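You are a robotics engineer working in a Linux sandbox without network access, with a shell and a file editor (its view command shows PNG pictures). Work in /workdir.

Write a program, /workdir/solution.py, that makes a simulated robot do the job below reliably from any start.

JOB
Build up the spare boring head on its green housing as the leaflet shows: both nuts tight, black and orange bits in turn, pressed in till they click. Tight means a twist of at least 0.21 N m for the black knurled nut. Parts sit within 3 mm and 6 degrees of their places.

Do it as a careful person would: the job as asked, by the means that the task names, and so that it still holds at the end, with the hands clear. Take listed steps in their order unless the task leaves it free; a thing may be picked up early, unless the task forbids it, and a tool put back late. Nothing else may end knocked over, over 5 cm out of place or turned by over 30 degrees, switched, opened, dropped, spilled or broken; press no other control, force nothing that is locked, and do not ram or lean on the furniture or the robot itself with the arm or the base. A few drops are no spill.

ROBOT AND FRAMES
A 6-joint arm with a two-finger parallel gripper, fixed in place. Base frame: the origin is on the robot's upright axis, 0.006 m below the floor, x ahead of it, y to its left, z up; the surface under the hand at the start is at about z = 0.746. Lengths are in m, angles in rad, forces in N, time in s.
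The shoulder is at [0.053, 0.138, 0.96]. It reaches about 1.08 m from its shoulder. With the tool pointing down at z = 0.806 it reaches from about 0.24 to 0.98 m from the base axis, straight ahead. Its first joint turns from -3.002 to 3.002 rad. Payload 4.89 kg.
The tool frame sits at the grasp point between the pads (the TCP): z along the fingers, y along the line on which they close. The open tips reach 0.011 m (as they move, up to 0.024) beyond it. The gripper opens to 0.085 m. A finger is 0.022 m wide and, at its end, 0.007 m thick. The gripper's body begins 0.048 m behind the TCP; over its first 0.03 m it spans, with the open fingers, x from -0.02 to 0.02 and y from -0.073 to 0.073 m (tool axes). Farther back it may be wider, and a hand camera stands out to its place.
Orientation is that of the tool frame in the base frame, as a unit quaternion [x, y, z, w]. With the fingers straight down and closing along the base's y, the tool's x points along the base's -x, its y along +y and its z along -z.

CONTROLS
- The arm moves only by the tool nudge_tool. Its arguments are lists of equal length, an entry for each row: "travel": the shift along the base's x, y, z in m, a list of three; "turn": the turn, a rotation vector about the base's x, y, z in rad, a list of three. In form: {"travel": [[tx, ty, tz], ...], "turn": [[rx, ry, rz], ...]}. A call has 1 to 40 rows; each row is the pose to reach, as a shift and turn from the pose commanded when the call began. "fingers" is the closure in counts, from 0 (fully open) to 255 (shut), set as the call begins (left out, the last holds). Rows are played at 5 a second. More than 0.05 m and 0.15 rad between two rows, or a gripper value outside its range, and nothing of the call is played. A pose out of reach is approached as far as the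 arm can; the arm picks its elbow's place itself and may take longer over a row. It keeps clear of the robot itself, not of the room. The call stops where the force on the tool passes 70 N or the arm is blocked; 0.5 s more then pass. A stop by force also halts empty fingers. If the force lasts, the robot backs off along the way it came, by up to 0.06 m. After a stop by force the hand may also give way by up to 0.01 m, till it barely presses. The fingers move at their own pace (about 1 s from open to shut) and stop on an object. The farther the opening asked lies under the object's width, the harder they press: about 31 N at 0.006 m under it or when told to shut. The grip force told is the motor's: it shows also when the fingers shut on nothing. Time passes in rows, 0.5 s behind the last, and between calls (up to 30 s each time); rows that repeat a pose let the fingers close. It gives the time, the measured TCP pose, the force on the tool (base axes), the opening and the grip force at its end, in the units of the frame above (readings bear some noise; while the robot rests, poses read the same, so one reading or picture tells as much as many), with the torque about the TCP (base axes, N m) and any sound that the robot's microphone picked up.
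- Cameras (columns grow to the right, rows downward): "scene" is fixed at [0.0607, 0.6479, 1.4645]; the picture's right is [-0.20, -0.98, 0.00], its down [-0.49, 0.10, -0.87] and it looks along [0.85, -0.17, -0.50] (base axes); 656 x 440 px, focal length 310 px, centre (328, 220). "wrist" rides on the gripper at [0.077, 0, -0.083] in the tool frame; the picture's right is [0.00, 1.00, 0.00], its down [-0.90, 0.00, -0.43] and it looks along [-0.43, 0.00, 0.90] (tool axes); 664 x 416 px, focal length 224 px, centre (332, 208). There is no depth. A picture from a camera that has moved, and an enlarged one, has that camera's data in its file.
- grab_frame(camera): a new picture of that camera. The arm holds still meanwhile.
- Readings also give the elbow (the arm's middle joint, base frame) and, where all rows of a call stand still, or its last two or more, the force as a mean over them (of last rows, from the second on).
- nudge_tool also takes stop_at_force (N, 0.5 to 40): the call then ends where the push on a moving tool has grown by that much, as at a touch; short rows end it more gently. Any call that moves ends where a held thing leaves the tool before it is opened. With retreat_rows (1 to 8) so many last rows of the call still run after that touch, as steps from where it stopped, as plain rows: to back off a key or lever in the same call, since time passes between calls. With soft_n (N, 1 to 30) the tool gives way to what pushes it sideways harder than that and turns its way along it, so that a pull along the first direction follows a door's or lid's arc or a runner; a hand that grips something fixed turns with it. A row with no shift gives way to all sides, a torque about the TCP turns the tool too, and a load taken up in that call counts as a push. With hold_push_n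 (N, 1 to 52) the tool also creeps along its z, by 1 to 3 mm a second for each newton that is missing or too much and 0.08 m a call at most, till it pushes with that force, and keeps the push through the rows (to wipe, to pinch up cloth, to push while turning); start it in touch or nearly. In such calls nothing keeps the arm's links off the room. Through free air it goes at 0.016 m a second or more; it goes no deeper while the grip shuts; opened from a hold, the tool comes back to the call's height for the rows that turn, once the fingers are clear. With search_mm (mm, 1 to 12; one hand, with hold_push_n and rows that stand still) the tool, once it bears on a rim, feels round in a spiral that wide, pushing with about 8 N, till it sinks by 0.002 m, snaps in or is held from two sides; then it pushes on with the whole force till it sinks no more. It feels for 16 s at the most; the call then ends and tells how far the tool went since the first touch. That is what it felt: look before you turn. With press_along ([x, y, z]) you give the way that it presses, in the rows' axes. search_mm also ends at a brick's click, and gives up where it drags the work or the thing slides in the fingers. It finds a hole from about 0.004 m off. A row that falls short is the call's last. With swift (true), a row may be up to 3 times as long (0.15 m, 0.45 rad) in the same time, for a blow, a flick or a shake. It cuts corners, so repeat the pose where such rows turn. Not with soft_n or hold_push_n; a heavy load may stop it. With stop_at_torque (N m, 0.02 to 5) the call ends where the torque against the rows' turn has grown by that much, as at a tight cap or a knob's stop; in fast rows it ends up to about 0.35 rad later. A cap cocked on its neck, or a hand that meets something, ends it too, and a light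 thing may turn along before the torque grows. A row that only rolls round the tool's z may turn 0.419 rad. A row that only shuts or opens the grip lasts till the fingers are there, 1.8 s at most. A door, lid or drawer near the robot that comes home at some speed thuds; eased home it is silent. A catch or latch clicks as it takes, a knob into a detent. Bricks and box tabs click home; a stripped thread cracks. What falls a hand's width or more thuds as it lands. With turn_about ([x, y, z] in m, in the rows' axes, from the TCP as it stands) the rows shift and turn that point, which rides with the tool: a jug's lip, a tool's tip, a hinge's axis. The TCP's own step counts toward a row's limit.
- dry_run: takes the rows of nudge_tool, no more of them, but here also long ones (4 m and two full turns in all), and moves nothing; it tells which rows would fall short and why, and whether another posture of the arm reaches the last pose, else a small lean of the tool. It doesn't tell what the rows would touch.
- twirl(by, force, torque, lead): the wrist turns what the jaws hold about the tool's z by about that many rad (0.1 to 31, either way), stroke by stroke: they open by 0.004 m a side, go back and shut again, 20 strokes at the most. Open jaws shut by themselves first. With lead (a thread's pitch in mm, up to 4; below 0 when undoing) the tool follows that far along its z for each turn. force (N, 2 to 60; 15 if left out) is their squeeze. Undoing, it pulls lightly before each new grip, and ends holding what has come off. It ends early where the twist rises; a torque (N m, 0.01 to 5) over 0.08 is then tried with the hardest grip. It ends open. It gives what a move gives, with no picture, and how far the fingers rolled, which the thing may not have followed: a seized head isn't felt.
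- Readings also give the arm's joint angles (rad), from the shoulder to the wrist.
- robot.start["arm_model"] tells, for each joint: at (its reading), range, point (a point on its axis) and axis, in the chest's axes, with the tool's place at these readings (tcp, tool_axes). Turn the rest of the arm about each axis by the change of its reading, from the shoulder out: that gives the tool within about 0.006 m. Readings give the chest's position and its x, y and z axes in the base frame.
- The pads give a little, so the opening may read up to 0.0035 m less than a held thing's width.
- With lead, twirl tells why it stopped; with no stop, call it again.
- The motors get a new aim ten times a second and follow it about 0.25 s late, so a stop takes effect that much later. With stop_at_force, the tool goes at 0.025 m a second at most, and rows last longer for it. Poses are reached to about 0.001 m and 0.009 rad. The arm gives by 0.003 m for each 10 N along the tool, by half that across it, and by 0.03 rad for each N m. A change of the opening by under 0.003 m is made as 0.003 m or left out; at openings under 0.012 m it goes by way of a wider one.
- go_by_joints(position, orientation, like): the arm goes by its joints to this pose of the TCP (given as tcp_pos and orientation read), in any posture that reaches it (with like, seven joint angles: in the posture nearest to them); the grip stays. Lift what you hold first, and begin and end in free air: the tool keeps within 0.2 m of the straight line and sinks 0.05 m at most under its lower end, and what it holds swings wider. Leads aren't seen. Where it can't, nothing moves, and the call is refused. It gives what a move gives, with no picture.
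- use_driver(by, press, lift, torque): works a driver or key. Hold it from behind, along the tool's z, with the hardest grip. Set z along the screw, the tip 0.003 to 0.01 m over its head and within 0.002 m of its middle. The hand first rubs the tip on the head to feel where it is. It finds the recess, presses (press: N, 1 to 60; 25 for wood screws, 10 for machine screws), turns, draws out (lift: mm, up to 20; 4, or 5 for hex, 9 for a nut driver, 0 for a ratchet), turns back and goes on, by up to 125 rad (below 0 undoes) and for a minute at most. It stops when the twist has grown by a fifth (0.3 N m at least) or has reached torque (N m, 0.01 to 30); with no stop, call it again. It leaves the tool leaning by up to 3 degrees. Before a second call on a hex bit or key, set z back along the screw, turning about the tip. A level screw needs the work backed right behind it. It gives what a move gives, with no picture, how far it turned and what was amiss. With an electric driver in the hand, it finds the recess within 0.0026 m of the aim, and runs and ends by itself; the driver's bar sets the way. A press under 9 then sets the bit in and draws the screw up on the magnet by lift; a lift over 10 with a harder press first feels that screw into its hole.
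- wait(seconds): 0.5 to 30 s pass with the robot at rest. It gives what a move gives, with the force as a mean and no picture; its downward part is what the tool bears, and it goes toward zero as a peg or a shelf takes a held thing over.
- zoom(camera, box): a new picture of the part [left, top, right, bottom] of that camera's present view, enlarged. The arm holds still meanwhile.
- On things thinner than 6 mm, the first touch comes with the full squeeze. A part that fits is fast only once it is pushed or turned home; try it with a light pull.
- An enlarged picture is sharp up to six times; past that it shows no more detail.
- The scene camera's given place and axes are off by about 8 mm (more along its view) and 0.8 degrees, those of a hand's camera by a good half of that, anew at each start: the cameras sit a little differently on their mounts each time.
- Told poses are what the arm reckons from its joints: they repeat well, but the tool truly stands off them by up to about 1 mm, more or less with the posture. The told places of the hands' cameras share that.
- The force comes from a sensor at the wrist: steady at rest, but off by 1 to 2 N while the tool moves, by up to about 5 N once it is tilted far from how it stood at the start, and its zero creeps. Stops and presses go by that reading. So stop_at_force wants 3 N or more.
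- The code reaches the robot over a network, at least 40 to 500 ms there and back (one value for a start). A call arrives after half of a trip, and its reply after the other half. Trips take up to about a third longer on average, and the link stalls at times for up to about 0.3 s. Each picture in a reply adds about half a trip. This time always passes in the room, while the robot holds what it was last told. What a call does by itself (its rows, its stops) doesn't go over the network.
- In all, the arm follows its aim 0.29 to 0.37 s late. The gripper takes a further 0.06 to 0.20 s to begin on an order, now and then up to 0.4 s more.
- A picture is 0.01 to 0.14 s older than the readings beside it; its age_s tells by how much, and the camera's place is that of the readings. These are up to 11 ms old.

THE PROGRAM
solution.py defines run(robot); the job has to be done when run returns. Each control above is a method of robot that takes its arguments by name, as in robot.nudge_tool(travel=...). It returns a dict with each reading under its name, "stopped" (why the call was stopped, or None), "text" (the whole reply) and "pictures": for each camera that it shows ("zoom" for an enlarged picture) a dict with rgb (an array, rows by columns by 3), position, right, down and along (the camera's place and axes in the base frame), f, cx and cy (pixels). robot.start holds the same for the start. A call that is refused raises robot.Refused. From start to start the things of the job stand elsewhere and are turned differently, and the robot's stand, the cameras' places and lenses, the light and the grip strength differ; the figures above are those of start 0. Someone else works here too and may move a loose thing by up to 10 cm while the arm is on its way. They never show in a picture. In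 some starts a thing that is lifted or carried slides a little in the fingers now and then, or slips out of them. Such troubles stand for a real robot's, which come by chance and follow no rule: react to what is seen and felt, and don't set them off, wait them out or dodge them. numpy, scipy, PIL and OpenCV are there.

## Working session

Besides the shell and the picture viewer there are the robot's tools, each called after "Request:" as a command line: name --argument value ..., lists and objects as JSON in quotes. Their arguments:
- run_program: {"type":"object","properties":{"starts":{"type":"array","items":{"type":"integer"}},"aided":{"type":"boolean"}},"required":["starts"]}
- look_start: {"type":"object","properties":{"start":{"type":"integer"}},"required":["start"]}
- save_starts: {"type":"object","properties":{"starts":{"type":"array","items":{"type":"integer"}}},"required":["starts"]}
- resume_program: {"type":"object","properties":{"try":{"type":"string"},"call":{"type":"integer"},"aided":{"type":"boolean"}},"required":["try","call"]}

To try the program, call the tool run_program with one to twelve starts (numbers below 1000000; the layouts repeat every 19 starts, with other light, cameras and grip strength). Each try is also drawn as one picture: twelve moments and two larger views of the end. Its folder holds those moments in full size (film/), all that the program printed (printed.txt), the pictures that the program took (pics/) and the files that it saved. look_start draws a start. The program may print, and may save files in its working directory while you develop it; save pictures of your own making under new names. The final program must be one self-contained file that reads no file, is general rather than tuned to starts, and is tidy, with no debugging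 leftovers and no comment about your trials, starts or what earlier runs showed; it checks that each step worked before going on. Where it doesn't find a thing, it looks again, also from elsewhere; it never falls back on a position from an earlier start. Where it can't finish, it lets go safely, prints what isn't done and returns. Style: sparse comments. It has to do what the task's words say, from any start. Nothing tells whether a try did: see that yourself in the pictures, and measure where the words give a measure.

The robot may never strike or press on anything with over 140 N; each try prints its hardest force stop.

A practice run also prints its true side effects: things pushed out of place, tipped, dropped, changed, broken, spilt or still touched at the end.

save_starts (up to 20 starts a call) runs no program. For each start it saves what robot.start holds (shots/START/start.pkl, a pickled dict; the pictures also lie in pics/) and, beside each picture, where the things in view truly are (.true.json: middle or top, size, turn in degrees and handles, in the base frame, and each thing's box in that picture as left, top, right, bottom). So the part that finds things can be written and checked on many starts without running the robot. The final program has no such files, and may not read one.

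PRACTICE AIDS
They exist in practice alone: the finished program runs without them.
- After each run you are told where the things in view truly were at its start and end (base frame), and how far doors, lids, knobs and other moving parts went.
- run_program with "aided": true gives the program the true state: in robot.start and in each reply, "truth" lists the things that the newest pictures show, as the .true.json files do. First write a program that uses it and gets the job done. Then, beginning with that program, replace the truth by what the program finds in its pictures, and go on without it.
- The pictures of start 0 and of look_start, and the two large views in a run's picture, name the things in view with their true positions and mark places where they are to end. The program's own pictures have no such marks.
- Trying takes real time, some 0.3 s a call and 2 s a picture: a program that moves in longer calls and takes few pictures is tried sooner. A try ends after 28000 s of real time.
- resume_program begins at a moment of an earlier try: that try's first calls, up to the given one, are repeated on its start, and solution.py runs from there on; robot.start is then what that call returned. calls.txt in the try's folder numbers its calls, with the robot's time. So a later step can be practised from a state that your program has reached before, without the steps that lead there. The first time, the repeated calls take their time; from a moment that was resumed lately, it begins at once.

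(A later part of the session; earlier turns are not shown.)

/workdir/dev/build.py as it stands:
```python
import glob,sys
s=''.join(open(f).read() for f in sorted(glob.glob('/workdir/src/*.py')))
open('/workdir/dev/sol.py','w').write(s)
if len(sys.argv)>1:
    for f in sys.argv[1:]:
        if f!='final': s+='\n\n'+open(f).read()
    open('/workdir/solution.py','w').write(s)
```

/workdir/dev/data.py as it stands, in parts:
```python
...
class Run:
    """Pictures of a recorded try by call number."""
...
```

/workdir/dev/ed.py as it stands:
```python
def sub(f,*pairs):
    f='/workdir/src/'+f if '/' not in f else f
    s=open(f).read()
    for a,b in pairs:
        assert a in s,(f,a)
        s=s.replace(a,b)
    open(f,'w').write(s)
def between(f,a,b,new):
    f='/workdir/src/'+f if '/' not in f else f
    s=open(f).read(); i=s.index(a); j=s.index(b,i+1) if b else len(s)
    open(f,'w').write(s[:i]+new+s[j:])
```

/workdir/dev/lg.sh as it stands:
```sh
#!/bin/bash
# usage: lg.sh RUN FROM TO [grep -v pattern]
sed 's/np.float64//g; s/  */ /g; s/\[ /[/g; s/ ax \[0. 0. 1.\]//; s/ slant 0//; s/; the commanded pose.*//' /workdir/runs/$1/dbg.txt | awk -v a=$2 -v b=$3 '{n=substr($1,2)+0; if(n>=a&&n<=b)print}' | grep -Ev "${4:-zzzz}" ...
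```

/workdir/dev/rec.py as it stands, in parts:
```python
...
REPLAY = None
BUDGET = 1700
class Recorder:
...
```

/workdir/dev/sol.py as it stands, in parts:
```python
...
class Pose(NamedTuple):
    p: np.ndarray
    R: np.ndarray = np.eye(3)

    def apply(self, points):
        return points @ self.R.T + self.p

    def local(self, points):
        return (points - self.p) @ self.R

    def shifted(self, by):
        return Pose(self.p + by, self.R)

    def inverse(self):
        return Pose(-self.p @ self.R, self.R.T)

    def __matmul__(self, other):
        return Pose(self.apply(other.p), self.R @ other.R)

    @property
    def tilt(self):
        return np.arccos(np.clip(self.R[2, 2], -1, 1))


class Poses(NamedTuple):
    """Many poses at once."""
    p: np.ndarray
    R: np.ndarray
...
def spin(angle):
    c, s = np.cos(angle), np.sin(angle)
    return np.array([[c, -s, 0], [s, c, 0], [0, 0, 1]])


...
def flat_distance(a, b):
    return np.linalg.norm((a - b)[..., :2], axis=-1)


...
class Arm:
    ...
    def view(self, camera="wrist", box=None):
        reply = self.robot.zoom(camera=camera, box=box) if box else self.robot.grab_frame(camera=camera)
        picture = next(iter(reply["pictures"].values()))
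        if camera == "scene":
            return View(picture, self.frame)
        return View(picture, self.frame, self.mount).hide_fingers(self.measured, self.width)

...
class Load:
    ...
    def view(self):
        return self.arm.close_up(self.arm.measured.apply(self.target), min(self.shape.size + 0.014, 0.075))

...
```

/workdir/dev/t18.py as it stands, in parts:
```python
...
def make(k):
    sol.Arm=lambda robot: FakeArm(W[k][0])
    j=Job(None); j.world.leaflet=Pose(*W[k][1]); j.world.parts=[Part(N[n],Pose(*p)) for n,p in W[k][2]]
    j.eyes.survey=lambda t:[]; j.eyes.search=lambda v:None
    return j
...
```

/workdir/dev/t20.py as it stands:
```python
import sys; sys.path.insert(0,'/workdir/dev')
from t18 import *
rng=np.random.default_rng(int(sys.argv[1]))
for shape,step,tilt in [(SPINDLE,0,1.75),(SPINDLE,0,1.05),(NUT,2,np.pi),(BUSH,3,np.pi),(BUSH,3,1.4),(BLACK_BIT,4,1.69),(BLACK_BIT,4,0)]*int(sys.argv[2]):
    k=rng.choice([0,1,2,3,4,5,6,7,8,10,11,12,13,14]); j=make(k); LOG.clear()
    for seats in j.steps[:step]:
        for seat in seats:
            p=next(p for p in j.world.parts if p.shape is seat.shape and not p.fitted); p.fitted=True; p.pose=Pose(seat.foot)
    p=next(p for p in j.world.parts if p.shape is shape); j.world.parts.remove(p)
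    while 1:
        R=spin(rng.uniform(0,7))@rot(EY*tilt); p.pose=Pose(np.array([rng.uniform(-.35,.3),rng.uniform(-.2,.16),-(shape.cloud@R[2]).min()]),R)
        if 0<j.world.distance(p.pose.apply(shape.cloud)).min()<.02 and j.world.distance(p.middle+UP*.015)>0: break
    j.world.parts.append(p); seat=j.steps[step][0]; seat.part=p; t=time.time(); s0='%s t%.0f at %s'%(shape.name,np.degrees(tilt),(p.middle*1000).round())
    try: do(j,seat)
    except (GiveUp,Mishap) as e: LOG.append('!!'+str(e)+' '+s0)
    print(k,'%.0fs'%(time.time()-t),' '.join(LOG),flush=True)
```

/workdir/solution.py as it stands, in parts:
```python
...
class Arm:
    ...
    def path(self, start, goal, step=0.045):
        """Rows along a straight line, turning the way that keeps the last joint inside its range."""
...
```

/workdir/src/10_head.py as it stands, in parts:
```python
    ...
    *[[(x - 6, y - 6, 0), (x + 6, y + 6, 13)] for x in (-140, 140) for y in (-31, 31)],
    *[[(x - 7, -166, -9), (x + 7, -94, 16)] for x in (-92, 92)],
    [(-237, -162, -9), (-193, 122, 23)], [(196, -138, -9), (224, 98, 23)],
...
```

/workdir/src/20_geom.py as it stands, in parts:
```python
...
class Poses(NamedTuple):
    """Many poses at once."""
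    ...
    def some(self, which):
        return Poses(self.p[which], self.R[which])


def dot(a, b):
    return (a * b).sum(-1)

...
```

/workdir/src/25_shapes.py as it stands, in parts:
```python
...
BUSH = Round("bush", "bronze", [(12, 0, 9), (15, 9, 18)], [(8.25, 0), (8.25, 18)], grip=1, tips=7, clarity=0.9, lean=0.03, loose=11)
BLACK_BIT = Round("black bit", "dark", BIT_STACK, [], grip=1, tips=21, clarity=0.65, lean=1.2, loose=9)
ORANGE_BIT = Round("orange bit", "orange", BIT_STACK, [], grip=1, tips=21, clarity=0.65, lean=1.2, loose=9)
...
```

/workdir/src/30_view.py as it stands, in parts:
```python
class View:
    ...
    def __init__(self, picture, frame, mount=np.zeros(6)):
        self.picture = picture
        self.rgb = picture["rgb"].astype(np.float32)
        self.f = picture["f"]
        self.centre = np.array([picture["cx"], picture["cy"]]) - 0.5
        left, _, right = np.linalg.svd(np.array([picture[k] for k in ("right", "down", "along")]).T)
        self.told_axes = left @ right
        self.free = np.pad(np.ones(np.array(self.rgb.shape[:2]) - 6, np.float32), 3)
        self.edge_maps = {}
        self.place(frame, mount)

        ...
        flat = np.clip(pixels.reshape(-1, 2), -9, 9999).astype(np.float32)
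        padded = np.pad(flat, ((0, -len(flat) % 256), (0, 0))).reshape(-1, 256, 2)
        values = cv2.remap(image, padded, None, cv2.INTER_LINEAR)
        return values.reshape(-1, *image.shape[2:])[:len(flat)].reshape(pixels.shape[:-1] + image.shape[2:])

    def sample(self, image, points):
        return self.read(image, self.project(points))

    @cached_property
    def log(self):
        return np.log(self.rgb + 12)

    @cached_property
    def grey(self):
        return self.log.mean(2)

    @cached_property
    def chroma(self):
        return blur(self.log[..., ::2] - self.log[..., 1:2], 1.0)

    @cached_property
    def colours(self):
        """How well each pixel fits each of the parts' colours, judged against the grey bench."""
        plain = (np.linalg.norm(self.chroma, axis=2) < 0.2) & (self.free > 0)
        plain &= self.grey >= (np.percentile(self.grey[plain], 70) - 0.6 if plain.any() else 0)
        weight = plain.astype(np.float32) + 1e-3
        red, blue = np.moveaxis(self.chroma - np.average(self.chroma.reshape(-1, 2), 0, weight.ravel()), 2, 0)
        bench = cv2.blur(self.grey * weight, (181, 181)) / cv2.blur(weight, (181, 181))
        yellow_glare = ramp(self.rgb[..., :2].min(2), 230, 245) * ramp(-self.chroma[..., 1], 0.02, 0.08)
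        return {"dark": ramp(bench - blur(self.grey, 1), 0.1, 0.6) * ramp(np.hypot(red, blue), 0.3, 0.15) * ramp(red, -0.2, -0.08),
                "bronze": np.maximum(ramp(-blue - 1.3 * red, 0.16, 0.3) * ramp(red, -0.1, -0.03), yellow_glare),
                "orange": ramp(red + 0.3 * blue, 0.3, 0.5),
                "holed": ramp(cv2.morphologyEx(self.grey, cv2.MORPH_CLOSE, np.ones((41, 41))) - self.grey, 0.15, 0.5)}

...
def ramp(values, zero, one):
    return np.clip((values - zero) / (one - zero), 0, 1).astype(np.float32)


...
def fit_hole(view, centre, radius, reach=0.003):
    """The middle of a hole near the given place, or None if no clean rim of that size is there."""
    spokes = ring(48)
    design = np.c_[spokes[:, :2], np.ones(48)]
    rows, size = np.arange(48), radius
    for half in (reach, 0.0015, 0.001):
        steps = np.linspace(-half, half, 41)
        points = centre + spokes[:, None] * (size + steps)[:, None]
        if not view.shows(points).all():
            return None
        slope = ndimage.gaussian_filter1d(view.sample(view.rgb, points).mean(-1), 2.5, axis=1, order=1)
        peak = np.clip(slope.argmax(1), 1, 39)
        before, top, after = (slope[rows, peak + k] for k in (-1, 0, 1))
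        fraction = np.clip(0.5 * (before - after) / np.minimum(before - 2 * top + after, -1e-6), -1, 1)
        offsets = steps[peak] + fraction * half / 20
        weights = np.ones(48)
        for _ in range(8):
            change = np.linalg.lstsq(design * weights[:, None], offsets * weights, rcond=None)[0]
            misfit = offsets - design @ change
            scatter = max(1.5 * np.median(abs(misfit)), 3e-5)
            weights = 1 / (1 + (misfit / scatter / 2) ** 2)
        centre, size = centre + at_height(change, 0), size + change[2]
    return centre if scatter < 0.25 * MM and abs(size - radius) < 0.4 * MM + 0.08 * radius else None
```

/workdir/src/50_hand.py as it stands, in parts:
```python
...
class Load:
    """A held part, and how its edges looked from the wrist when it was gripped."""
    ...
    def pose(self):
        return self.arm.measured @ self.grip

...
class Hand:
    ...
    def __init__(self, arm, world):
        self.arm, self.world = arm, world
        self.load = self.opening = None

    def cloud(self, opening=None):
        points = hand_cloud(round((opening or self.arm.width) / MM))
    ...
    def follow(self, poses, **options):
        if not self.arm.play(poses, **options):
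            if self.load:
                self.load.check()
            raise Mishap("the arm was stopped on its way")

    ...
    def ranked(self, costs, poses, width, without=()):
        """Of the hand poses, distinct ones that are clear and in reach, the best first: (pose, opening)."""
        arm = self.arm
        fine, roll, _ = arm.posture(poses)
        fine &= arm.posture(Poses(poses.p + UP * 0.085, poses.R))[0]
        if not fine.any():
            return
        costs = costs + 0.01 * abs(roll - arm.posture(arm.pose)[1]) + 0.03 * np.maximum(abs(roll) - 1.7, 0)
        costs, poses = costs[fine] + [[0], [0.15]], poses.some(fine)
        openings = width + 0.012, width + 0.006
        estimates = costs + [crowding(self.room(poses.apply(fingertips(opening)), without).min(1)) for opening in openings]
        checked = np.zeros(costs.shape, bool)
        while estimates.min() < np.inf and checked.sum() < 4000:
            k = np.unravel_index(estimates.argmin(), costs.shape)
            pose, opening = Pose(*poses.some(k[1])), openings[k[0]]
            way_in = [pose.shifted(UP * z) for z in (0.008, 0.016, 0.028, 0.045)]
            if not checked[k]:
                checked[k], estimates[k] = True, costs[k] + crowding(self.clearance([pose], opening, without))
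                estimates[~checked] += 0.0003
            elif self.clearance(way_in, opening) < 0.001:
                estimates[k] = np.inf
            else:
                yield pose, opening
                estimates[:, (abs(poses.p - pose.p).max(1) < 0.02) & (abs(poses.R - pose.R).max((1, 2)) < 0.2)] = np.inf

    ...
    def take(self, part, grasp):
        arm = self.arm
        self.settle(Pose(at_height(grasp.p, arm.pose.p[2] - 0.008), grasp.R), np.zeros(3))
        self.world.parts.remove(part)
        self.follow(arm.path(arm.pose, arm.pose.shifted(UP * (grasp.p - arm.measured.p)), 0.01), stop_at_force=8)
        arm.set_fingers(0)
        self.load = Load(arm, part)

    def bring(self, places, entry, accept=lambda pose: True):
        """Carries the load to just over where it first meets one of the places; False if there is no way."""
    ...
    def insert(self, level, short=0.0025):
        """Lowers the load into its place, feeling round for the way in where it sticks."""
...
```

```bash
cd /workdir && cat > /tmp/e.py <<'E'
import sys; sys.path.insert(0,'/workdir/dev')
from ed import *
sub('10_head.py',('[(x - 7, -166, -9), (x + 7, -94, 16)]','[(x - 8, -167, -9), (x + 8, -93, 16)]'))
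sub('20_geom.py',('''        return Poses(self.p[which], self.R[which])
''','''        return Poses(self.p[which], self.R[which])

    def resemble(self, pose):
        return (abs(self.p - pose.p).max(1) < 0.02) & (abs(self.R - pose.R).max((1, 2)) < 0.2)
'''))
sub('50_hand.py',('''        self.load = self.opening = None
''','''        self.load = self.opening = None
        self.failed_grasps = []
'''),
('''        costs, poses = costs[fine] + [[0], [0.15]], poses.some(fine)
''','''        costs += 0.7 * sum(poses.resemble(grasp) for grasp in self.failed_grasps)
        costs, poses = costs[fine] + [[0], [0.15]], poses.some(fine)
'''),
('estimates[:, (abs(poses.p - pose.p).max(1) < 0.02) & (abs(poses.R - pose.R).max((1, 2)) < 0.2)] = np.inf','estimates[:, poses.resemble(pose)] = np.inf'),
('''        self.world.parts.remove(part)
        self.follow(''','''        self.world.parts.remove(part)
        self.failed_grasps.append(grasp)
        self.follow('''),
('''        self.load = Load(arm, part)
''','''        self.load = Load(arm, part)
        self.failed_grasps.pop()
'''))
E
python3 /tmp/e.py && python3 dev/t20.py 7 1 | cut -c1-150 && python3 dev/build.py dev/rec.py dev/trace.py && sed -i 's/^BUDGET = 1700/BUDGET = 5000/' dev/rec.py solution.py; grep -h "ease_home" runs/015*/dbg.txt | sed 's/np.float64//g; s/[()]//g' | cut -c1-120; grep -h "bears_twist" runs/015_*/dbg.txt | sed 's/np.float64//g; s/  */ /g' | awk '{print $4, $(NF-3)}' | tr '\n' ' '; grep -c snap runs/015*/dbg.txt
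```

```text
14 1s !!the hand can't get at the spindle spindle t100 at [-347. -102.   15.]
8 0s sp(66,67 t60 sl28 ln45 c4.4)
6 1s nu(-20,114 t180 sl45 ln135 c10.8) nu(-330,-150 t90 sl45 ln45 c11.8) nu
1 4s bu(-103,152 t180 sl38 ln142 c12.2) bu(-15,-115 t180 sl45 ln135 c11.5) bu(-15,-115 t90 sl52 ln38 c11.2) bu
5 2s bu(-64,-114 t80 sl29 ln52 c4.8) bu(-365,-80 t90 sl52 ln37 c11.2) bu
8 1s bl(-255,-131 t97 sl37 ln60 c8.0)
11 0s bl
[882 1329s] ease_home [94.8, 94.9, 98.9, 98.8, 86.5, 84.8, 109.7, 109.8, 95.0]
[1015 1487s] ease_home [94.5, 94.7, 99.1, 98.9, 86.7, 86.7, 110.1, 110.2, 94.7]
[941 1439s] ease_home [93.9, 94.0, 99.2, 99.2, 86.1, 85.2, 110.0, 110.1, 94.8]
[638 1065s] ease_home [94.5, 94.1, 99.3, 99.4, 86.4, 86.5, 109.7, 109.8, 94.7]
[652 1087s] ease_home [95.1, 95.3, 99.1, 99.3, 86.9, 87.0, 109.8, 109.9, 94.8]
[730 1398s] ease_home [88.3, 88.7, 98.8, 98.7, 87.3, 87.3, 110.2, 109.8, 95.1]
[749 1204s] ease_home [95.7, 95.9, 100.2, 100.3, 88.3, 88.3, 110.9, 111.0, 94.7]
[763 1226s] ease_home [93.7, 93.9, 100.2, 100.1, 88.4, 88.4, 111.0, 111.1, 94.7]
True (0.3, True (0.32, True (0.32, True (0.38, True (0.3, True (0.27, True (0.4, True (0.37, True (0.38, True (0.32, True (0.39, True (0.32, runs/015_start1/dbg.txt:5
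runs/015_start15/dbg.txt:5
runs/015_start18/dbg.txt:5
runs/015_start3/dbg.txt:5
runs/015_start4/dbg.txt:5
runs/015_start9/dbg.txt:5
```

Request:
run_program --starts '[100,101,102,103,104,105,106,107,108,109]'

```text
start 100: the program ran to its end; ended at 1869 s after 1018 calls; force stops 0; side effects: none; picture: runs/016_start100/film.png
truly, at the start (base frame, m): geared spindle middle [0.414, 0.431, 0.778], turned -14.0 degrees; geared spindle middle [0.773, 0.461, 0.778], turned -179.0 degrees; geared spindle middle [0.537, 0.653, 0.778], turned 20.0 degrees; geared spindle middle [0.542, 0.595, 0.778], turned -49.0 degrees; geared spindle middle [0.524, 0.524, 0.778], turned -126.0 degrees; head cover middle [0.475, 0.23, 0.764], turned -87.0 degrees; bronze bush middle [0.689, 0.184, 0.753], turned 132.0 degrees; bronze bush middle [0.78, 0.092, 0.753], turned -79.0 degrees; bronze bush middle [0.696, 0.252, 0.753], turned -180.0 degrees; bronze bush middle [0.68, -0.08, 0.753], turned -112.0 degrees; bronze bush middle [0.748, 0.201, 0.753], turned 93.0 degrees; black knurled nut middle [0.694, 0.396, 0.752], turned -12.0 degrees; black knurled nut middle [0.768, 0.302, 0.752], turned -75.0 degrees; black boring bit middle [0.5, 0.021, 0.785], turned -87.0 degrees; orange boring bit middle [0.644, 0.029, 0.785], turned -87.0 degrees; black boring bit middle [0.548, 0.024, 0.785], turned -87.0 degrees
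truly, at the end (base frame, m): geared spindle middle [0.609, 0.174, 0.798], turned -48.0 degrees; geared spindle middle [0.602, 0.302, 0.798], turned 170.0 degrees; geared spindle middle [0.603, 0.27, 0.798], turned -10.0 degrees; geared spindle middle [0.605, 0.238, 0.798], turned -79.0 degrees; geared spindle middle [0.607, 0.206, 0.798], turned 147.0 degrees; head cover middle [0.605, 0.238, 0.8], turned -87.0 degrees; bronze bush middle [0.603, 0.27, 0.805], turned -138.0 degrees; bronze bush middle [0.609, 0.174, 0.805], turned -24.0 degrees; bronze bush middle [0.605, 0.238, 0.805], turned -149.0 degrees; bronze bush middle [0.602, 0.302, 0.807], turned -75.0 degrees; bronze bush middle [0.607, 0.206, 0.805], turned -118.0 degrees; black knurled nut middle [0.599, 0.349, 0.814], turned -35.0 degrees; black knurled nut middle [0.611, 0.125, 0.814], turned -179.0 degrees; black boring bit middle [0.602, 0.302, 0.853], turned -56.0 degrees; orange boring bit middle [0.603, 0.27, 0.853], turned -27.0 degrees; black boring bit middle [0.605, 0.238, 0.853], turned -57.0 degrees
Trying again: the nut isn't properly in the fingers.
Trying again: the nut isn't properly in the fingers.
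Trying again: the bush isn't properly in the fingers.
The boring head is built up.
/workdir/runs/016_start100 calls 1018 time 1868.5 cpu 100

start 101: the simulator could not run this start; take another

start 102: the simulator could not run this start; take another

start 103: the program ran to its end; ended at 1608 s after 767 calls; force stops 0; side effects: none; picture: runs/016_start103/film.png
truly, at the start (base frame, m): geared spindle middle [0.653, 0.57, 0.765], turned -72.0 degrees; geared spindle middle [0.483, 0.354, 0.765], turned -31.0 degrees; geared spindle middle [0.595, 0.499, 0.765], turned -92.0 degrees; geared spindle middle [0.574, 0.158, 0.765], turned -73.0 degrees; geared spindle middle [0.655, 0.463, 0.765], turned 167.0 degrees; head cover middle [0.512, 0.184, 0.751], turned -95.0 degrees; bronze bush middle [0.443, -0.046, 0.739], turned 95.0 degrees; bronze bush middle [0.565, 0.023, 0.739], turned 67.0 degrees; bronze bush middle [0.773, 0.001, 0.739], turned 79.0 degrees; bronze bush middle [0.725, -0.164, 0.739], turned 130.0 degrees; bronze bush middle [0.441, 0.112, 0.739], turned 122.0 degrees; black knurled nut middle [0.716, 0.133, 0.738], turned 58.0 degrees; black knurled nut middle [0.746, 0.254, 0.738], turned 170.0 degrees; black boring bit middle [0.507, -0.027, 0.772], turned -95.0 degrees; orange boring bit middle [0.651, -0.04, 0.772], turned -95.0 degrees; black boring bit middle [0.555, -0.031, 0.772], turned -95.0 degrees
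truly, at the end (base frame, m): geared spindle middle [0.647, 0.236, 0.785], turned -101.0 degrees; geared spindle middle [0.639, 0.14, 0.785], turned -100.0 degrees; geared spindle middle [0.642, 0.172, 0.785], turned -122.0 degrees; geared spindle middle [0.636, 0.108, 0.785], turned -79.0 degrees; geared spindle middle [0.645, 0.204, 0.785], turned 146.0 degrees; head cover middle [0.642, 0.172, 0.787], turned -95.0 degrees; bronze bush middle [0.647, 0.236, 0.792], turned 146.0 degrees; bronze bush middle [0.636, 0.108, 0.792], turned 136.0 degrees; bronze bush middle [0.642, 0.172, 0.792], turned 139.0 degrees; bronze bush middle [0.645, 0.204, 0.792], turned -130.0 degrees; bronze bush middle [0.639, 0.14, 0.792], turned -139.0 degrees; black knurled nut middle [0.632, 0.06, 0.8], turned 27.0 degrees; black knurled nut middle [0.652, 0.284, 0.8], turned 168.0 degrees; black boring bit middle [0.647, 0.236, 0.839], turned -61.0 degrees; orange boring bit middle [0.645, 0.204, 0.839], turned -54.0 degrees; black boring bit middle [0.642, 0.172, 0.839], turned -65.0 degrees
The boring head is built up.
/workdir/runs/016_start103 calls 767 time 1607.7 cpu 73

start 104: the simulator could not run this start; take another

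start 105: the program ran to its end; ended at 1416 s after 890 calls; force stops 0; side effects: none; picture: runs/016_start105/film.png
truly, at the start (base frame, m): geared spindle middle [0.518, 0.313, 0.77], turned 131.0 degrees; geared spindle middle [0.769, 0.341, 0.77], turned 79.0 degrees; geared spindle middle [0.836, 0.556, 0.77], turned -148.0 degrees; geared spindle middle [0.758, 0.217, 0.77], turned -15.0 degrees; geared spindle middle [0.835, 0.339, 0.77], turned 117.0 degrees; head cover middle [0.581, 0.262, 0.756], turned -90.0 degrees; bronze bush middle [0.679, -0.092, 0.744], turned -2.0 degrees; bronze bush middle [0.518, -0.069, 0.744], turned 47.0 degrees; bronze bush middle [0.658, 0.0, 0.744], turned -64.0 degrees; bronze bush middle [0.861, 0.104, 0.744], turned -40.0 degrees; bronze bush middle [0.861, 0.045, 0.744], turned 68.0 degrees; black knurled nut middle [0.612, 0.54, 0.744], turned -101.0 degrees; black knurled nut middle [0.649, 0.329, 0.744], turned 161.0 degrees; black boring bit middle [0.594, 0.052, 0.777], turned -90.0 degrees; orange boring bit middle [0.738, 0.052, 0.777], turned -90.0 degrees; black boring bit middle [0.642, 0.052, 0.777], turned -90.0 degrees
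truly, at the end (base frame, m): geared spindle middle [0.71, 0.198, 0.79], turned 118.0 degrees; geared spindle middle [0.711, 0.326, 0.79], turned 99.0 degrees; geared spindle middle [0.711, 0.294, 0.79], turned -132.0 degrees; geared spindle middle [0.711, 0.229, 0.79], turned 44.0 degrees; geared spindle middle [0.711, 0.262, 0.79], turned 107.0 degrees; head cover middle [0.711, 0.262, 0.792], turned -90.0 degrees; bronze bush middle [0.711, 0.294, 0.797], turned 69.0 degrees; bronze bush middle [0.711, 0.325, 0.797], turned 151.0 degrees; bronze bush middle [0.711, 0.262, 0.797], turned 69.0 degrees; bronze bush middle [0.711, 0.198, 0.797], turned 34.0 degrees; bronze bush middle [0.711, 0.23, 0.797], turned 137.0 degrees; black knurled nut middle [0.711, 0.15, 0.806], turned -141.0 degrees; black knurled nut middle [0.711, 0.374, 0.806], turned 153.0 degrees; black boring bit middle [0.711, 0.326, 0.844], turned -73.0 degrees; orange boring bit middle [0.711, 0.294, 0.844], turned -41.0 degrees; black boring bit middle [0.711, 0.262, 0.844], turned -71.0 degrees
Trying again: the bush isn't properly in the fingers.
Trying again: the bush isn't properly in the fingers.
The boring head is built up.
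/workdir/runs/016_start105 calls 890 time 1416.4 cpu 96

start 106: the program ran to its end; ended at 1727 s after 1025 calls; force stops 0; side effects: none; picture: runs/016_start106/film.png
truly, at the start (base frame, m): geared spindle middle [0.604, 0.335, 0.779], turned -28.0 degrees; geared spindle middle [0.588, 0.159, 0.779], turned 22.0 degrees; geared spindle middle [0.471, 0.633, 0.779], turned -159.0 degrees; geared spindle middle [0.521, 0.546, 0.779], turned -166.0 degrees; geared spindle middle [0.798, 0.171, 0.779], turned -162.0 degrees; head cover middle [0.521, 0.258, 0.765], turned -90.0 degrees; bronze bush middle [0.651, -0.035, 0.753], turned -68.0 degrees; bronze bush middle [0.588, 0.244, 0.753], turned -164.0 degrees; bronze bush middle [0.911, 0.002, 0.753], turned 19.0 degrees; bronze bush middle [0.806, 0.076, 0.753], turned -116.0 degrees; bronze bush middle [0.536, -0.008, 0.753], turned -66.0 degrees; black knurled nut middle [0.815, 0.57, 0.753], turned -2.0 degrees; black knurled nut middle [0.726, 0.629, 0.753], turned 154.0 degrees; black boring bit middle [0.535, 0.048, 0.786], turned -90.0 degrees; orange boring bit middle [0.679, 0.048, 0.786], turned -90.0 degrees; black boring bit middle [0.583, 0.048, 0.786], turned -90.0 degrees
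truly, at the end (base frame, m): geared spindle middle [0.651, 0.226, 0.799], turned -82.0 degrees; geared spindle middle [0.651, 0.194, 0.799], turned 27.0 degrees; geared spindle middle [0.65, 0.291, 0.799], turned 123.0 degrees; geared spindle middle [0.651, 0.258, 0.799], turned 164.0 degrees; geared spindle middle [0.65, 0.323, 0.799], turned -158.0 degrees; head cover middle [0.65, 0.259, 0.801], turned -90.0 degrees; bronze bush middle [0.651, 0.258, 0.806], turned 135.0 degrees; bronze bush middle [0.65, 0.291, 0.806], turned -44.0 degrees; bronze bush middle [0.651, 0.195, 0.806], turned 40.0 degrees; bronze bush middle [0.651, 0.227, 0.806], turned -64.0 degrees; bronze bush middle [0.65, 0.323, 0.806], turned -37.0 degrees; black knurled nut middle [0.651, 0.146, 0.815], turned -24.0 degrees; black knurled nut middle [0.65, 0.37, 0.815], turned 141.0 degrees; black boring bit middle [0.65, 0.323, 0.853], turned -27.0 degrees; orange boring bit middle [0.65, 0.291, 0.853], turned -49.0 degrees; black boring bit middle [0.651, 0.258, 0.853], turned -70.0 degrees
Trying again: the spindle isn't properly in the fingers.
Trying again: the bush isn't properly in the fingers.
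Trying again: the black bit isn't properly in the fingers.
The boring head is built up.
/workdir/runs/016_start106 calls 1025 time 1726.5 cpu 105

start 107: the program ran to its end; ended at 1395 s after 778 calls; force stops 0; side effects: none; picture: runs/016_start107/film.png
truly, at the start (base frame, m): geared spindle middle [0.174, 0.621, 0.772], turned 153.0 degrees; geared spindle middle [0.087, 0.304, 0.772], turned -157.0 degrees; geared spindle middle [0.439, 0.482, 0.772], turned 120.0 degrees; geared spindle middle [0.156, 0.25, 0.772], turned -119.0 degrees; geared spindle middle [0.548, 0.58, 0.772], turned 170.0 degrees; head cover middle [0.467, 0.304, 0.758], turned 3.0 degrees; bronze bush middle [0.685, 0.608, 0.747], turned 121.0 degrees; bronze bush middle [0.664, 0.261, 0.747], turned -11.0 degrees; bronze bush middle [0.561, 0.239, 0.747], turned -170.0 degrees; bronze bush middle [0.801, 0.552, 0.747], turned -111.0 degrees; bronze bush middle [0.55, 0.525, 0.747], turned -39.0 degrees; black knurled nut middle [0.117, 0.533, 0.746], turned 62.0 degrees; black knurled nut middle [0.436, 0.543, 0.746], turned -10.0 degrees; black boring bit middle [0.676, 0.33, 0.779], turned 3.0 degrees; orange boring bit middle [0.668, 0.473, 0.779], turned 3.0 degrees; black boring bit middle [0.674, 0.378, 0.779], turned 3.0 degrees
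truly, at the end (base frame, m): geared spindle middle [0.46, 0.434, 0.792], turned 114.0 degrees; geared spindle middle [0.493, 0.436, 0.792], turned 115.0 degrees; geared spindle middle [0.396, 0.43, 0.792], turned 69.0 degrees; geared spindle middle [0.524, 0.438, 0.792], turned -125.0 degrees; geared spindle middle [0.428, 0.432, 0.792], turned 160.0 degrees; head cover middle [0.46, 0.434, 0.794], turned 3.0 degrees; bronze bush middle [0.492, 0.436, 0.799], turned 121.0 degrees; bronze bush middle [0.428, 0.432, 0.799], turned -50.0 degrees; bronze bush middle [0.396, 0.43, 0.799], turned -120.0 degrees; bronze bush middle [0.524, 0.438, 0.799], turned -60.0 degrees; bronze bush middle [0.46, 0.434, 0.799], turned -46.0 degrees; black knurled nut middle [0.348, 0.428, 0.808], turned 26.0 degrees; black knurled nut middle [0.572, 0.44, 0.808], turned -33.0 degrees; black boring bit middle [0.396, 0.43, 0.847], turned 14.0 degrees; orange boring bit middle [0.428, 0.432, 0.847], turned -75.0 degrees; black boring bit middle [0.461, 0.434, 0.847], turned -8.0 degrees
The boring head is built up.
/workdir/runs/016_start107 calls 778 time 1394.7 cpu 68

start 108: the simulator could not run this start; take another

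start 109: the simulator could not run this start; take another
```

```bash
cd /workdir; ls -d runs/016*; for s in 101 102 104 108 109; do ls runs/016_start$s 2>&1 | tr '\n' ' '; echo; done; free -m; dmesg 2>/dev/null | tail -5; ls -la runs/016_start100/events.pkl; grep -h "ease_home\|heights" runs/016_start100/dbg.txt | sed 's/np.float64//g; s/[()]//g; s/  */ /g' | cut -c1-150; grep -h "bears_twist" runs/016_*/dbg.txt | sed 's/np.float64//g; s/  */ /g' | awk '{print $4, $(NF-3)}' | tr '\n' ' '; grep -c snap runs/016*/dbg.txt
```

```text
runs/016_start100
runs/016_start101
runs/016_start102
runs/016_start103
runs/016_start104
runs/016_start105
runs/016_start106
runs/016_start107
runs/016_start108
runs/016_start109
pics printed.txt solution.py 
pics printed.txt solution.py 
pics printed.txt solution.py 
pics printed.txt solution.py 
pics printed.txt solution.py 
               total        used        free      shared  buff/cache   available
Mem:            3984         326        3720          13         122        3658
Swap:              0           0           0
-rw-r--r-- 1 agent agent 56520552 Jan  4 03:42 runs/016_start100/events.pkl
[231 307s] heights [-0.2 0.1 -0.2] [-0.4 -0.4 0.2] [ 0.1 -0.4 0.6] [-0.2 0.2 0.2] [-0.3 0.1 0.1] [0.95 0.86 0.8 0.89 0.92]
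[269 366s] heights [-0.6 0.2 0.1] [0.76]
[522 1085s] heights [ 0. -0.1 -0.9] [ 0.1 0. -1. ] [0.87 0.87]
[641 1268s] heights [-0.3 0.1 -0.1] [-0.3 -0. 7.8] [-0.1 -0. 0.6] None None [0.6 0.69 0.71 0.08 0.09]
[665 1306s] ease_home [95.4, 95.6, 99.3, 99.1, 87.7, 87.7, 110.2, 110.0, 95.4]
[813 1538s] heights [-0.4 0.2 -0.6] [-0.4 0.5 -0.7] [-0.2 0.3 -0.3] [-0.3 0.4 -0.3] [-0.2 0.3 5.1] [0.65 0.66 0.71 0.74 0.75]
[825 1563s] ease_home [93.5, 93.5, 100.2, 99.6, 87.9, 87.9, 111.2, 111.2, 95.3]
[835 1579s] heights [-0.5 0.3 -0.7] [-0.5 0.6 -0.8] [-0.3 0.4 -0.3] [-0.4 0.4 -0.3] [-0.3 0.2 -0.3] [0.64 0.66 0.7 0.74 0.73]
[1013 1861s] heights [-0.6 0.1 -0.7] [-0.5 -0.4 -0.3] [-0.5 -0.2 -0.2] [-0.4 0. -0.9] [-0.3 0.3 -0.5] [0.76 0.79 0.83 0.74 0.74]
True (0.34, True (0.34, True (0.35, True (0.32, True (0.33, True (0.28, True (0.4, True (0.31, True (0.38, True (0.28, runs/016_start100/dbg.txt:5
runs/016_start103/dbg.txt:5
runs/016_start105/dbg.txt:5
runs/016_start106/dbg.txt:5
runs/016_start107/dbg.txt:5
```

```bash
cd /workdir && grep -h -B3 "MISHAP" runs/016*/dbg.txt | sed 's/np.float64//g; s/  */ /g; s/; the commanded.*//' | cut -c1-150; grep -h SLID runs/01[56]*/dbg.txt | cut -c1-120
```

```text
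[278 380s] settle ([-153.3 97.7 97.5] yaw 140 slant 0) [-0.2 -0.3 -0. ]
[283 389s] take 0.47 [-153.3 97.7 0. ] ([-153.3 97.7 27.8] yaw 140 slant 0) clear 9.9 w 0.0276 grip [ 0.1 -0. 28. ] lean 0
[285 392s] STOPPED stopped in row 3: the held thing left the tool
[286 393s] > recover MISHAP the nut isn't properly in the fingers ([-153.5 97.9 111.1] yaw 140 slant 0) 0.0
--
[357 663s] take 0.41 [-55.8 166.8 0. ] ([-55.8 166.8 27.8] yaw 120 slant 0) clear 18.0 w 0.0272 grip [-0.3 -0. 28. ] lean 0
[360 668s] HEARD thud
[360 668s] STOPPED stopped in row 5: the held thing left the tool
[361 669s] > recover MISHAP the nut isn't properly in the fingers ([ 41.3 69.8 136. ] yaw 120 slant 0) 0.0
--
[626 1245s] take 0.52 [ 43.1 140.5 0. ] ([ 43.1 140.5 30.6] yaw 160 slant 0) clear 18.0 w 0.0292 grip [-0.5 -0. 30.1] lean 0
[629 1250s] HEARD thud
[629 1250s] STOPPED stopped in row 5: the held thing left the tool
[630 1251s] > recover MISHAP the bush isn't properly in the fingers ([ 33.8 10.5 137.8] yaw 164 slant 0) 0.0
--
[455 849s] settle ([261.3 -52.5 97.3] yaw 170 slant 0) [ 0.2 -0.2 -0.6]
[460 857s] take 0.51 [261.3 -52.5 0. ] ([261.3 -52.5 30.6] yaw 170 slant 0) clear 16.8 w 0.0296 grip [ 0.4 -0. 31.1] lean 0
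[462 859s] STOPPED stopped in row 4: the held thing left the tool
[463 860s] > recover MISHAP the bush isn't properly in the fingers ([260.7 -52.7 138.7] yaw 170 slant 0) 0.0
--
[593 1027s] settle ([216.1 150.9 97.3] yaw 150 slant 0) [-0.2 -0. -0.5]
[598 1034s] take 0.56 [216.1 150.9 0. ] ([216.1 150.9 30.6] yaw 150 slant 0) clear 10.1 w 0.0296 grip [ 0.1 -0. 31. ] lean 0
[600 1036s] STOPPED stopped in row 3: the held thing left the tool
[601 1038s] > recover MISHAP the bush isn't properly in the fingers ([216. 150.4 113.7] yaw 150 slant 0) 0.0
--
[173 195s] settle ([-376.1 -177.9 105.7] yaw 70 slant 0) [ 0.2 -0. -0. ]
[178 202s] take 0.96 [-376.1 -177.9 0. ] ([-376.1 -177.9 69.3] yaw 70 slant 0) clear 18.0 w 0.0158 grip [ 0.3 0. 69.4] lean 0
[180 204s] STOPPED stopped in row 3: the held thing left the tool
[181 206s] > recover MISHAP the spindle isn't properly in the fingers ([-375.8 -177.9 152.5] yaw 70 slant 0) 0.0
--
[588 1119s] settle ([293.3 -1.1 97.3] yaw 130 slant 0) [0.3 0.4 0.1]
[593 1127s] take 0.52 [293.3 -1.1 0. ] ([293.3 -1.1 30.6] yaw 130 slant 0) clear 16.3 w 0.029 grip [ 0. 0. 30.7] lean 0
[595 1130s] STOPPED stopped in row 4: the held thing left the tool
[596 1131s] > recover MISHAP the bush isn't properly in the fingers ([293.3 -1.3 122.6] yaw 130 slant 0) 0.0
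--
[830 1467s] settle ([ 209.7 -116.6 113.7] yaw 100 slant 0) [ 0.5 -0.1 0.1]
[835 1474s] take 1.04 [ 209.7 -116.6 5. ] ([ 209.7 -116.6 54.3] yaw 100 slant 0) clear 7.6 w 0.0155 grip [-0.4 -0. 49.5] lean 0
[837 1477s] STOPPED stopped in row 3: the held thing left the tool
[838 1478s] > recover MISHAP the black bit isn't properly in the fingers ([ 210. -116.7 132.4] yaw 100 slant 0) 0.0
[1167 1722s] likeness -0.12 0.52 50 SLID [ 6.6 -1.5 14.2] 12.9
[655 1088s] likeness 0.56 0.81 678 SLID [-0.9 -0.  -0.8] 0.0
[356 489s] likeness 0.22 0.34 886 SLID [ 1.9 -0.   1.4] 0.0
[855 1610s] likeness 0.20 0.47 881 SLID [ 0.  -0.   2.4] 0.0
```

```bash
cd /workdir && cat runs/016_start101/printed.txt | head -5; ls runs/016_start10{1,2,4,8,9}/pics | grep -c png; for s in 101 102 104 108 109; do ls -lt --time-style=full-iso runs/016_start$s/pics | sed -n 2p | awk '{print $7,$9}'; done; bash dev/lg.sh 016_start100 523 600 'likeness|confirm|pick|take_stock' | head -8; cat > /tmp/a.py <<'E'
import sys; sys.path.insert(0,'/workdir/dev')
from data import *
for d in sorted(glob.glob('/workdir/runs/015*'))[:4]+['/workdir/runs/013_start2','/workdir/runs/014_start12']:
    r=Run(d); S={}
    for n,e in enumerate(r.ev):
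        for t in e[2].get('truth') or []:
            if 'bush' in t['name']:
                p=spin(-r.frame[3])@(np.array(t['centre'])-r.frame[:3])*1000
                if abs(p[1])<2 and abs(p[0])<66 and p[2]<72:
                    k=round(p[0]/32); v=(round((t['yaw']-np.degrees(r.frame[3]))%90),round(p[2]-62))
                    L=S.setdefault(k,[])
                    if not L or abs(L[-1][1]-v[0])>2 or L[-1][2]!=v[1]: L.append((n,)+v)
    print(d[-12:])
    for k in sorted(S): print('  ',k,' '.join('%d:%d°/%d'%x for x in S[k][-9:]))
E
python3 /tmp/a.py
```

```text
115
00:00:00.000000000 000_scene.json
00:00:00.000000000 000_scene.json
00:00:00.000000000 000_scene.json
00:00:00.000000000 000_scene.json
00:00:00.000000000 000_scene.json
[531 1099s] settle ([321.2 59. 97.3] yaw 100) [-0. -0.1 0. ]
[536 1108s] take 0.57 [321.2 59. 0. ] ([321.2 59. 30.6] yaw 100) clear 18.0 w 0.0296 grip [0.2 0. 30.3] lean 0
[546 1124s] settle ([-64.3 0.2 126.3] yaw 150) [0. 0.2 0.2]
[548 1129s] lower 6 left 3.1 [-64. 0.4 56.1] [-0.5 -0.3 1. ]
[561 1146s] settle ([57.8 81.1 97.3] yaw 120) [0.2 0.3 -0.3]
[566 1155s] take 0.55 [57.8 81.1 0. ] ([57.8 81.1 30.6] yaw 120) clear 11.5 w 0.0296 grip [-0.2 0. 31.1] lean 0
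[576 1169s] settle ([-31.8 -0. 127.1] yaw 165) [0.3 -0.3 0.5]
[578 1174s] lower 6 left 6.7 [-32. -0.1 59.7] [0.2 0.6 -0.8]
s/015_start1
   -2 503:37°/2 505:38°/0
   -1 533:61°/2 535:61°/0
   0 563:37°/2 565:36°/0
   1 822:7°/8 878:51°/0
   2 991:1°/8 1011:46°/0
/015_start15
   -2 463:50°/2 465:48°/0
   -1 493:13°/7 495:13°/8 937:58°/0
   0 523:62°/2 525:60°/0
   1 782:33°/2 784:30°/0
   2 917:66°/2 919:64°/0
/015_start18
   -2 394:87°/7 396:87°/8 634:42°/0
   -1 424:40°/2 426:39°/0
   0 454:49°/2 456:49°/0
   1 555:56°/3 557:55°/0
   2 614:84°/8 648:38°/0
s/015_start3
   -2 397:19°/3 399:19°/2 726:64°/0
   -1 473:29°/3 475:27°/0
   0 560:48°/0
   1 646:26°/3 648:26°/0
   2 706:24°/3 708:23°/0
s/013_start2
   -2 446:36°/3 448:36°/0
   -1 476:19°/2 478:20°/0
   0 506:57°/2 508:55°/0
   1 536:89°/5 603:19°/4 604:19°/5 640:24°/2 642:26°/0
   2 566:34°/3 568:34°/0
/014_start12
   -2 600:57°/8 602:61°/0
   -1 630:82°/8 970:75°/0
   0 660:88°/9 980:87°/3 982:87°/4 998:76°/3 1000:76°/4 1034:75°/3 1036:75°/4 1052:75°/2
   1 690:28°/3 692:27°/0
   2 952:31°/3 954:30°/0
```

View /workdir/pics/a.png

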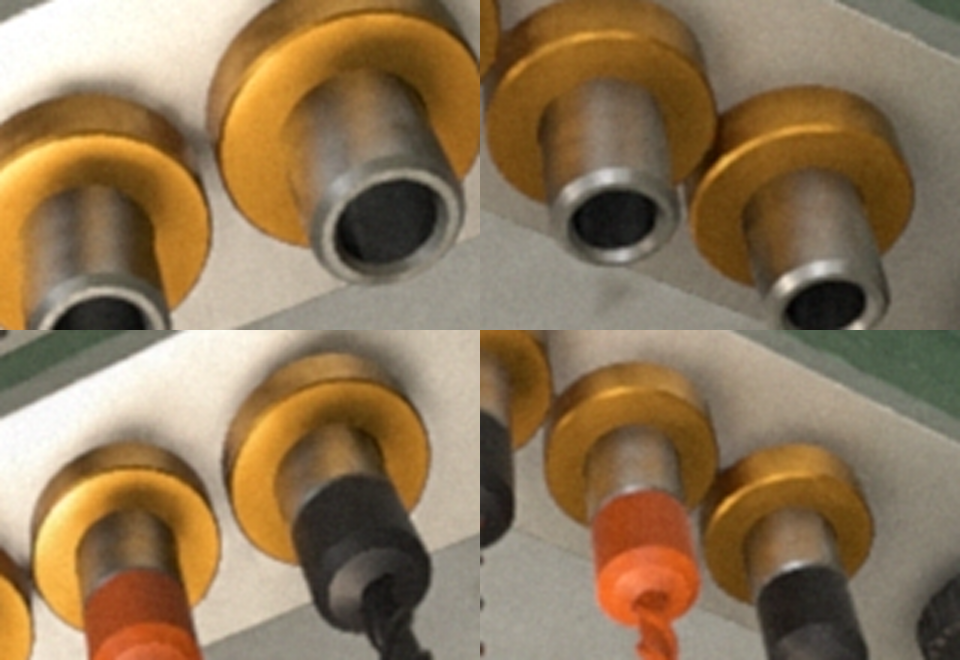

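```bash
cd /workdir && cat > /tmp/e.py <<'E'
import sys; sys.path.insert(0,'/workdir/dev')
from ed import *
sub('25_shapes.py',('lean=1.2, loose=9)','lean=1.2, loose=13)'))
sub('30_view.py',('picture["rgb"].astype(np.float32)','picture["rgb"]'),
('''    @cached_property
    def log(self):
        return np.log(self.rgb + 12)
''','''    @property
    def log(self):
        return np.log(self.rgb.astype(np.float32) + 12)

    @cached_property
    def root(self):
        return np.sqrt(self.rgb.astype(np.float32) + 8)
'''),
('''
    @cached_property
    def root(self):
        return np.sqrt(self.rgb + 8)
''',''),
('ramp(self.rgb[..., :2].min(2), 230, 245)','ramp(self.rgb[..., :2].min(2), 230.0, 245.0)'),
('view.sample(view.rgb, points).mean(-1)','view.sample(view.rgb.mean(2, np.float32), points)'))
E
python3 /tmp/e.py && python3 /tmp/b.py | sed -n '2,5p' && cat dev/t18.py && cat > /tmp/a.py <<'E'
import sys; sys.path.insert(0,'/workdir/dev')
from t18 import *
for k,xy in ((14,(-.347,-.102)),(13,(-.352,-.16))):
  j=make(k); print(j.arm.shoulder, [(p.shape.name,(p.middle*1000).round()) for p in j.world.parts if flat_distance(p.middle,np.r_[xy,0])<.12])
E
python3 /tmp/a.py
```

```text
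loaded 151 155
views 181 181
leaflet 209 204
stock 395 396
# whole-job planning with a pretend arm
import sys; sys.path.insert(0,'/workdir/dev')
from data import *
import time
W=pickle.load(open('dev/worlds.pkl','rb')); N={s.name:s for s in STOCK}
def init(s,arm,part):
    s.arm,s.shape=arm,part.shape
    grip=arm.measured.inverse()@part.pose
    R=rot(EY*np.arctan2(grip.R[0,2],grip.R[2,2])); held=UP*s.shape.grip[1:].mean()
    s.grip=Pose(grip.apply(held)*(1,0,1)-R@held,R); arm.reply['width']=s.shape.width
Load.__init__=init; Load.check=lambda s:None; Load.has_slid=lambda s:False
def lower(s,level,force=6):
    s.arm.shift(UP*(level+(.003 if force==4 else 0)-s.load.pose.p[2])); return 0
Hand.lower=lower
LOG=[]
def pick(s,part):
    g=s.approach(part); c=s.hand.clearance([g],s.hand.opening,[part]); s.hand.take(part,g)
    sl=np.degrees(np.pi-g.tilt); ln=np.degrees(s.hand.load.lean)
    LOG.append('%s%s'%(part.shape.name[0:2],'' if sl<1 and ln<1 and c>.004 else '(%.0f,%.0f t%.0f sl%.0f ln%.0f c%.1f)'%(*part.pose.p[:2]*1000,np.degrees(part.pose.tilt),sl,ln,c*1000)))
Job.pick=pick
def make(k):
    sol.Arm=lambda robot: FakeArm(W[k][0])
    j=Job(None); j.world.leaflet=Pose(*W[k][1]); j.world.parts=[Part(N[n],Pose(*p)) for n,p in W[k][2]]
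    j.eyes.survey=lambda t:[]; j.eyes.search=lambda v:None
    return j
def do(j,seat):
    j.fetch(seat); j.hand.insert(seat.foot[2]+seat.short); j.leave(seat); seat.part.pose=Pose(seat.foot); j.hand.rise(seat.foot[2]+seat.shape.height+.01)
if __name__=='__main__':
  for k in (map(int,sys.argv[1:]) if sys.argv[1:] else W):
    j=make(k); t=time.time(); LOG.clear()
    for seats in j.steps:
        for seat in seats:
            try: do(j,seat)
            except (GiveUp,Mishap) as e: LOG.append('!!'+str(e)); j.hand.load=None
    print(k,'%.0fs'%(time.time()-t),' '.join(LOG),flush=True)
[ 0.25065151 -0.51771266  0.21297909] [('nut', array([-299.,  -80.,   10.])), ('spindle', array([-373.,  -73.,   30.]))]
[ 0.27146179 -0.49185266  0.2178998 ] [('spindle', array([-374., -133.,   30.])), ('spindle', array([-297.,  -95.,   30.]))]
```

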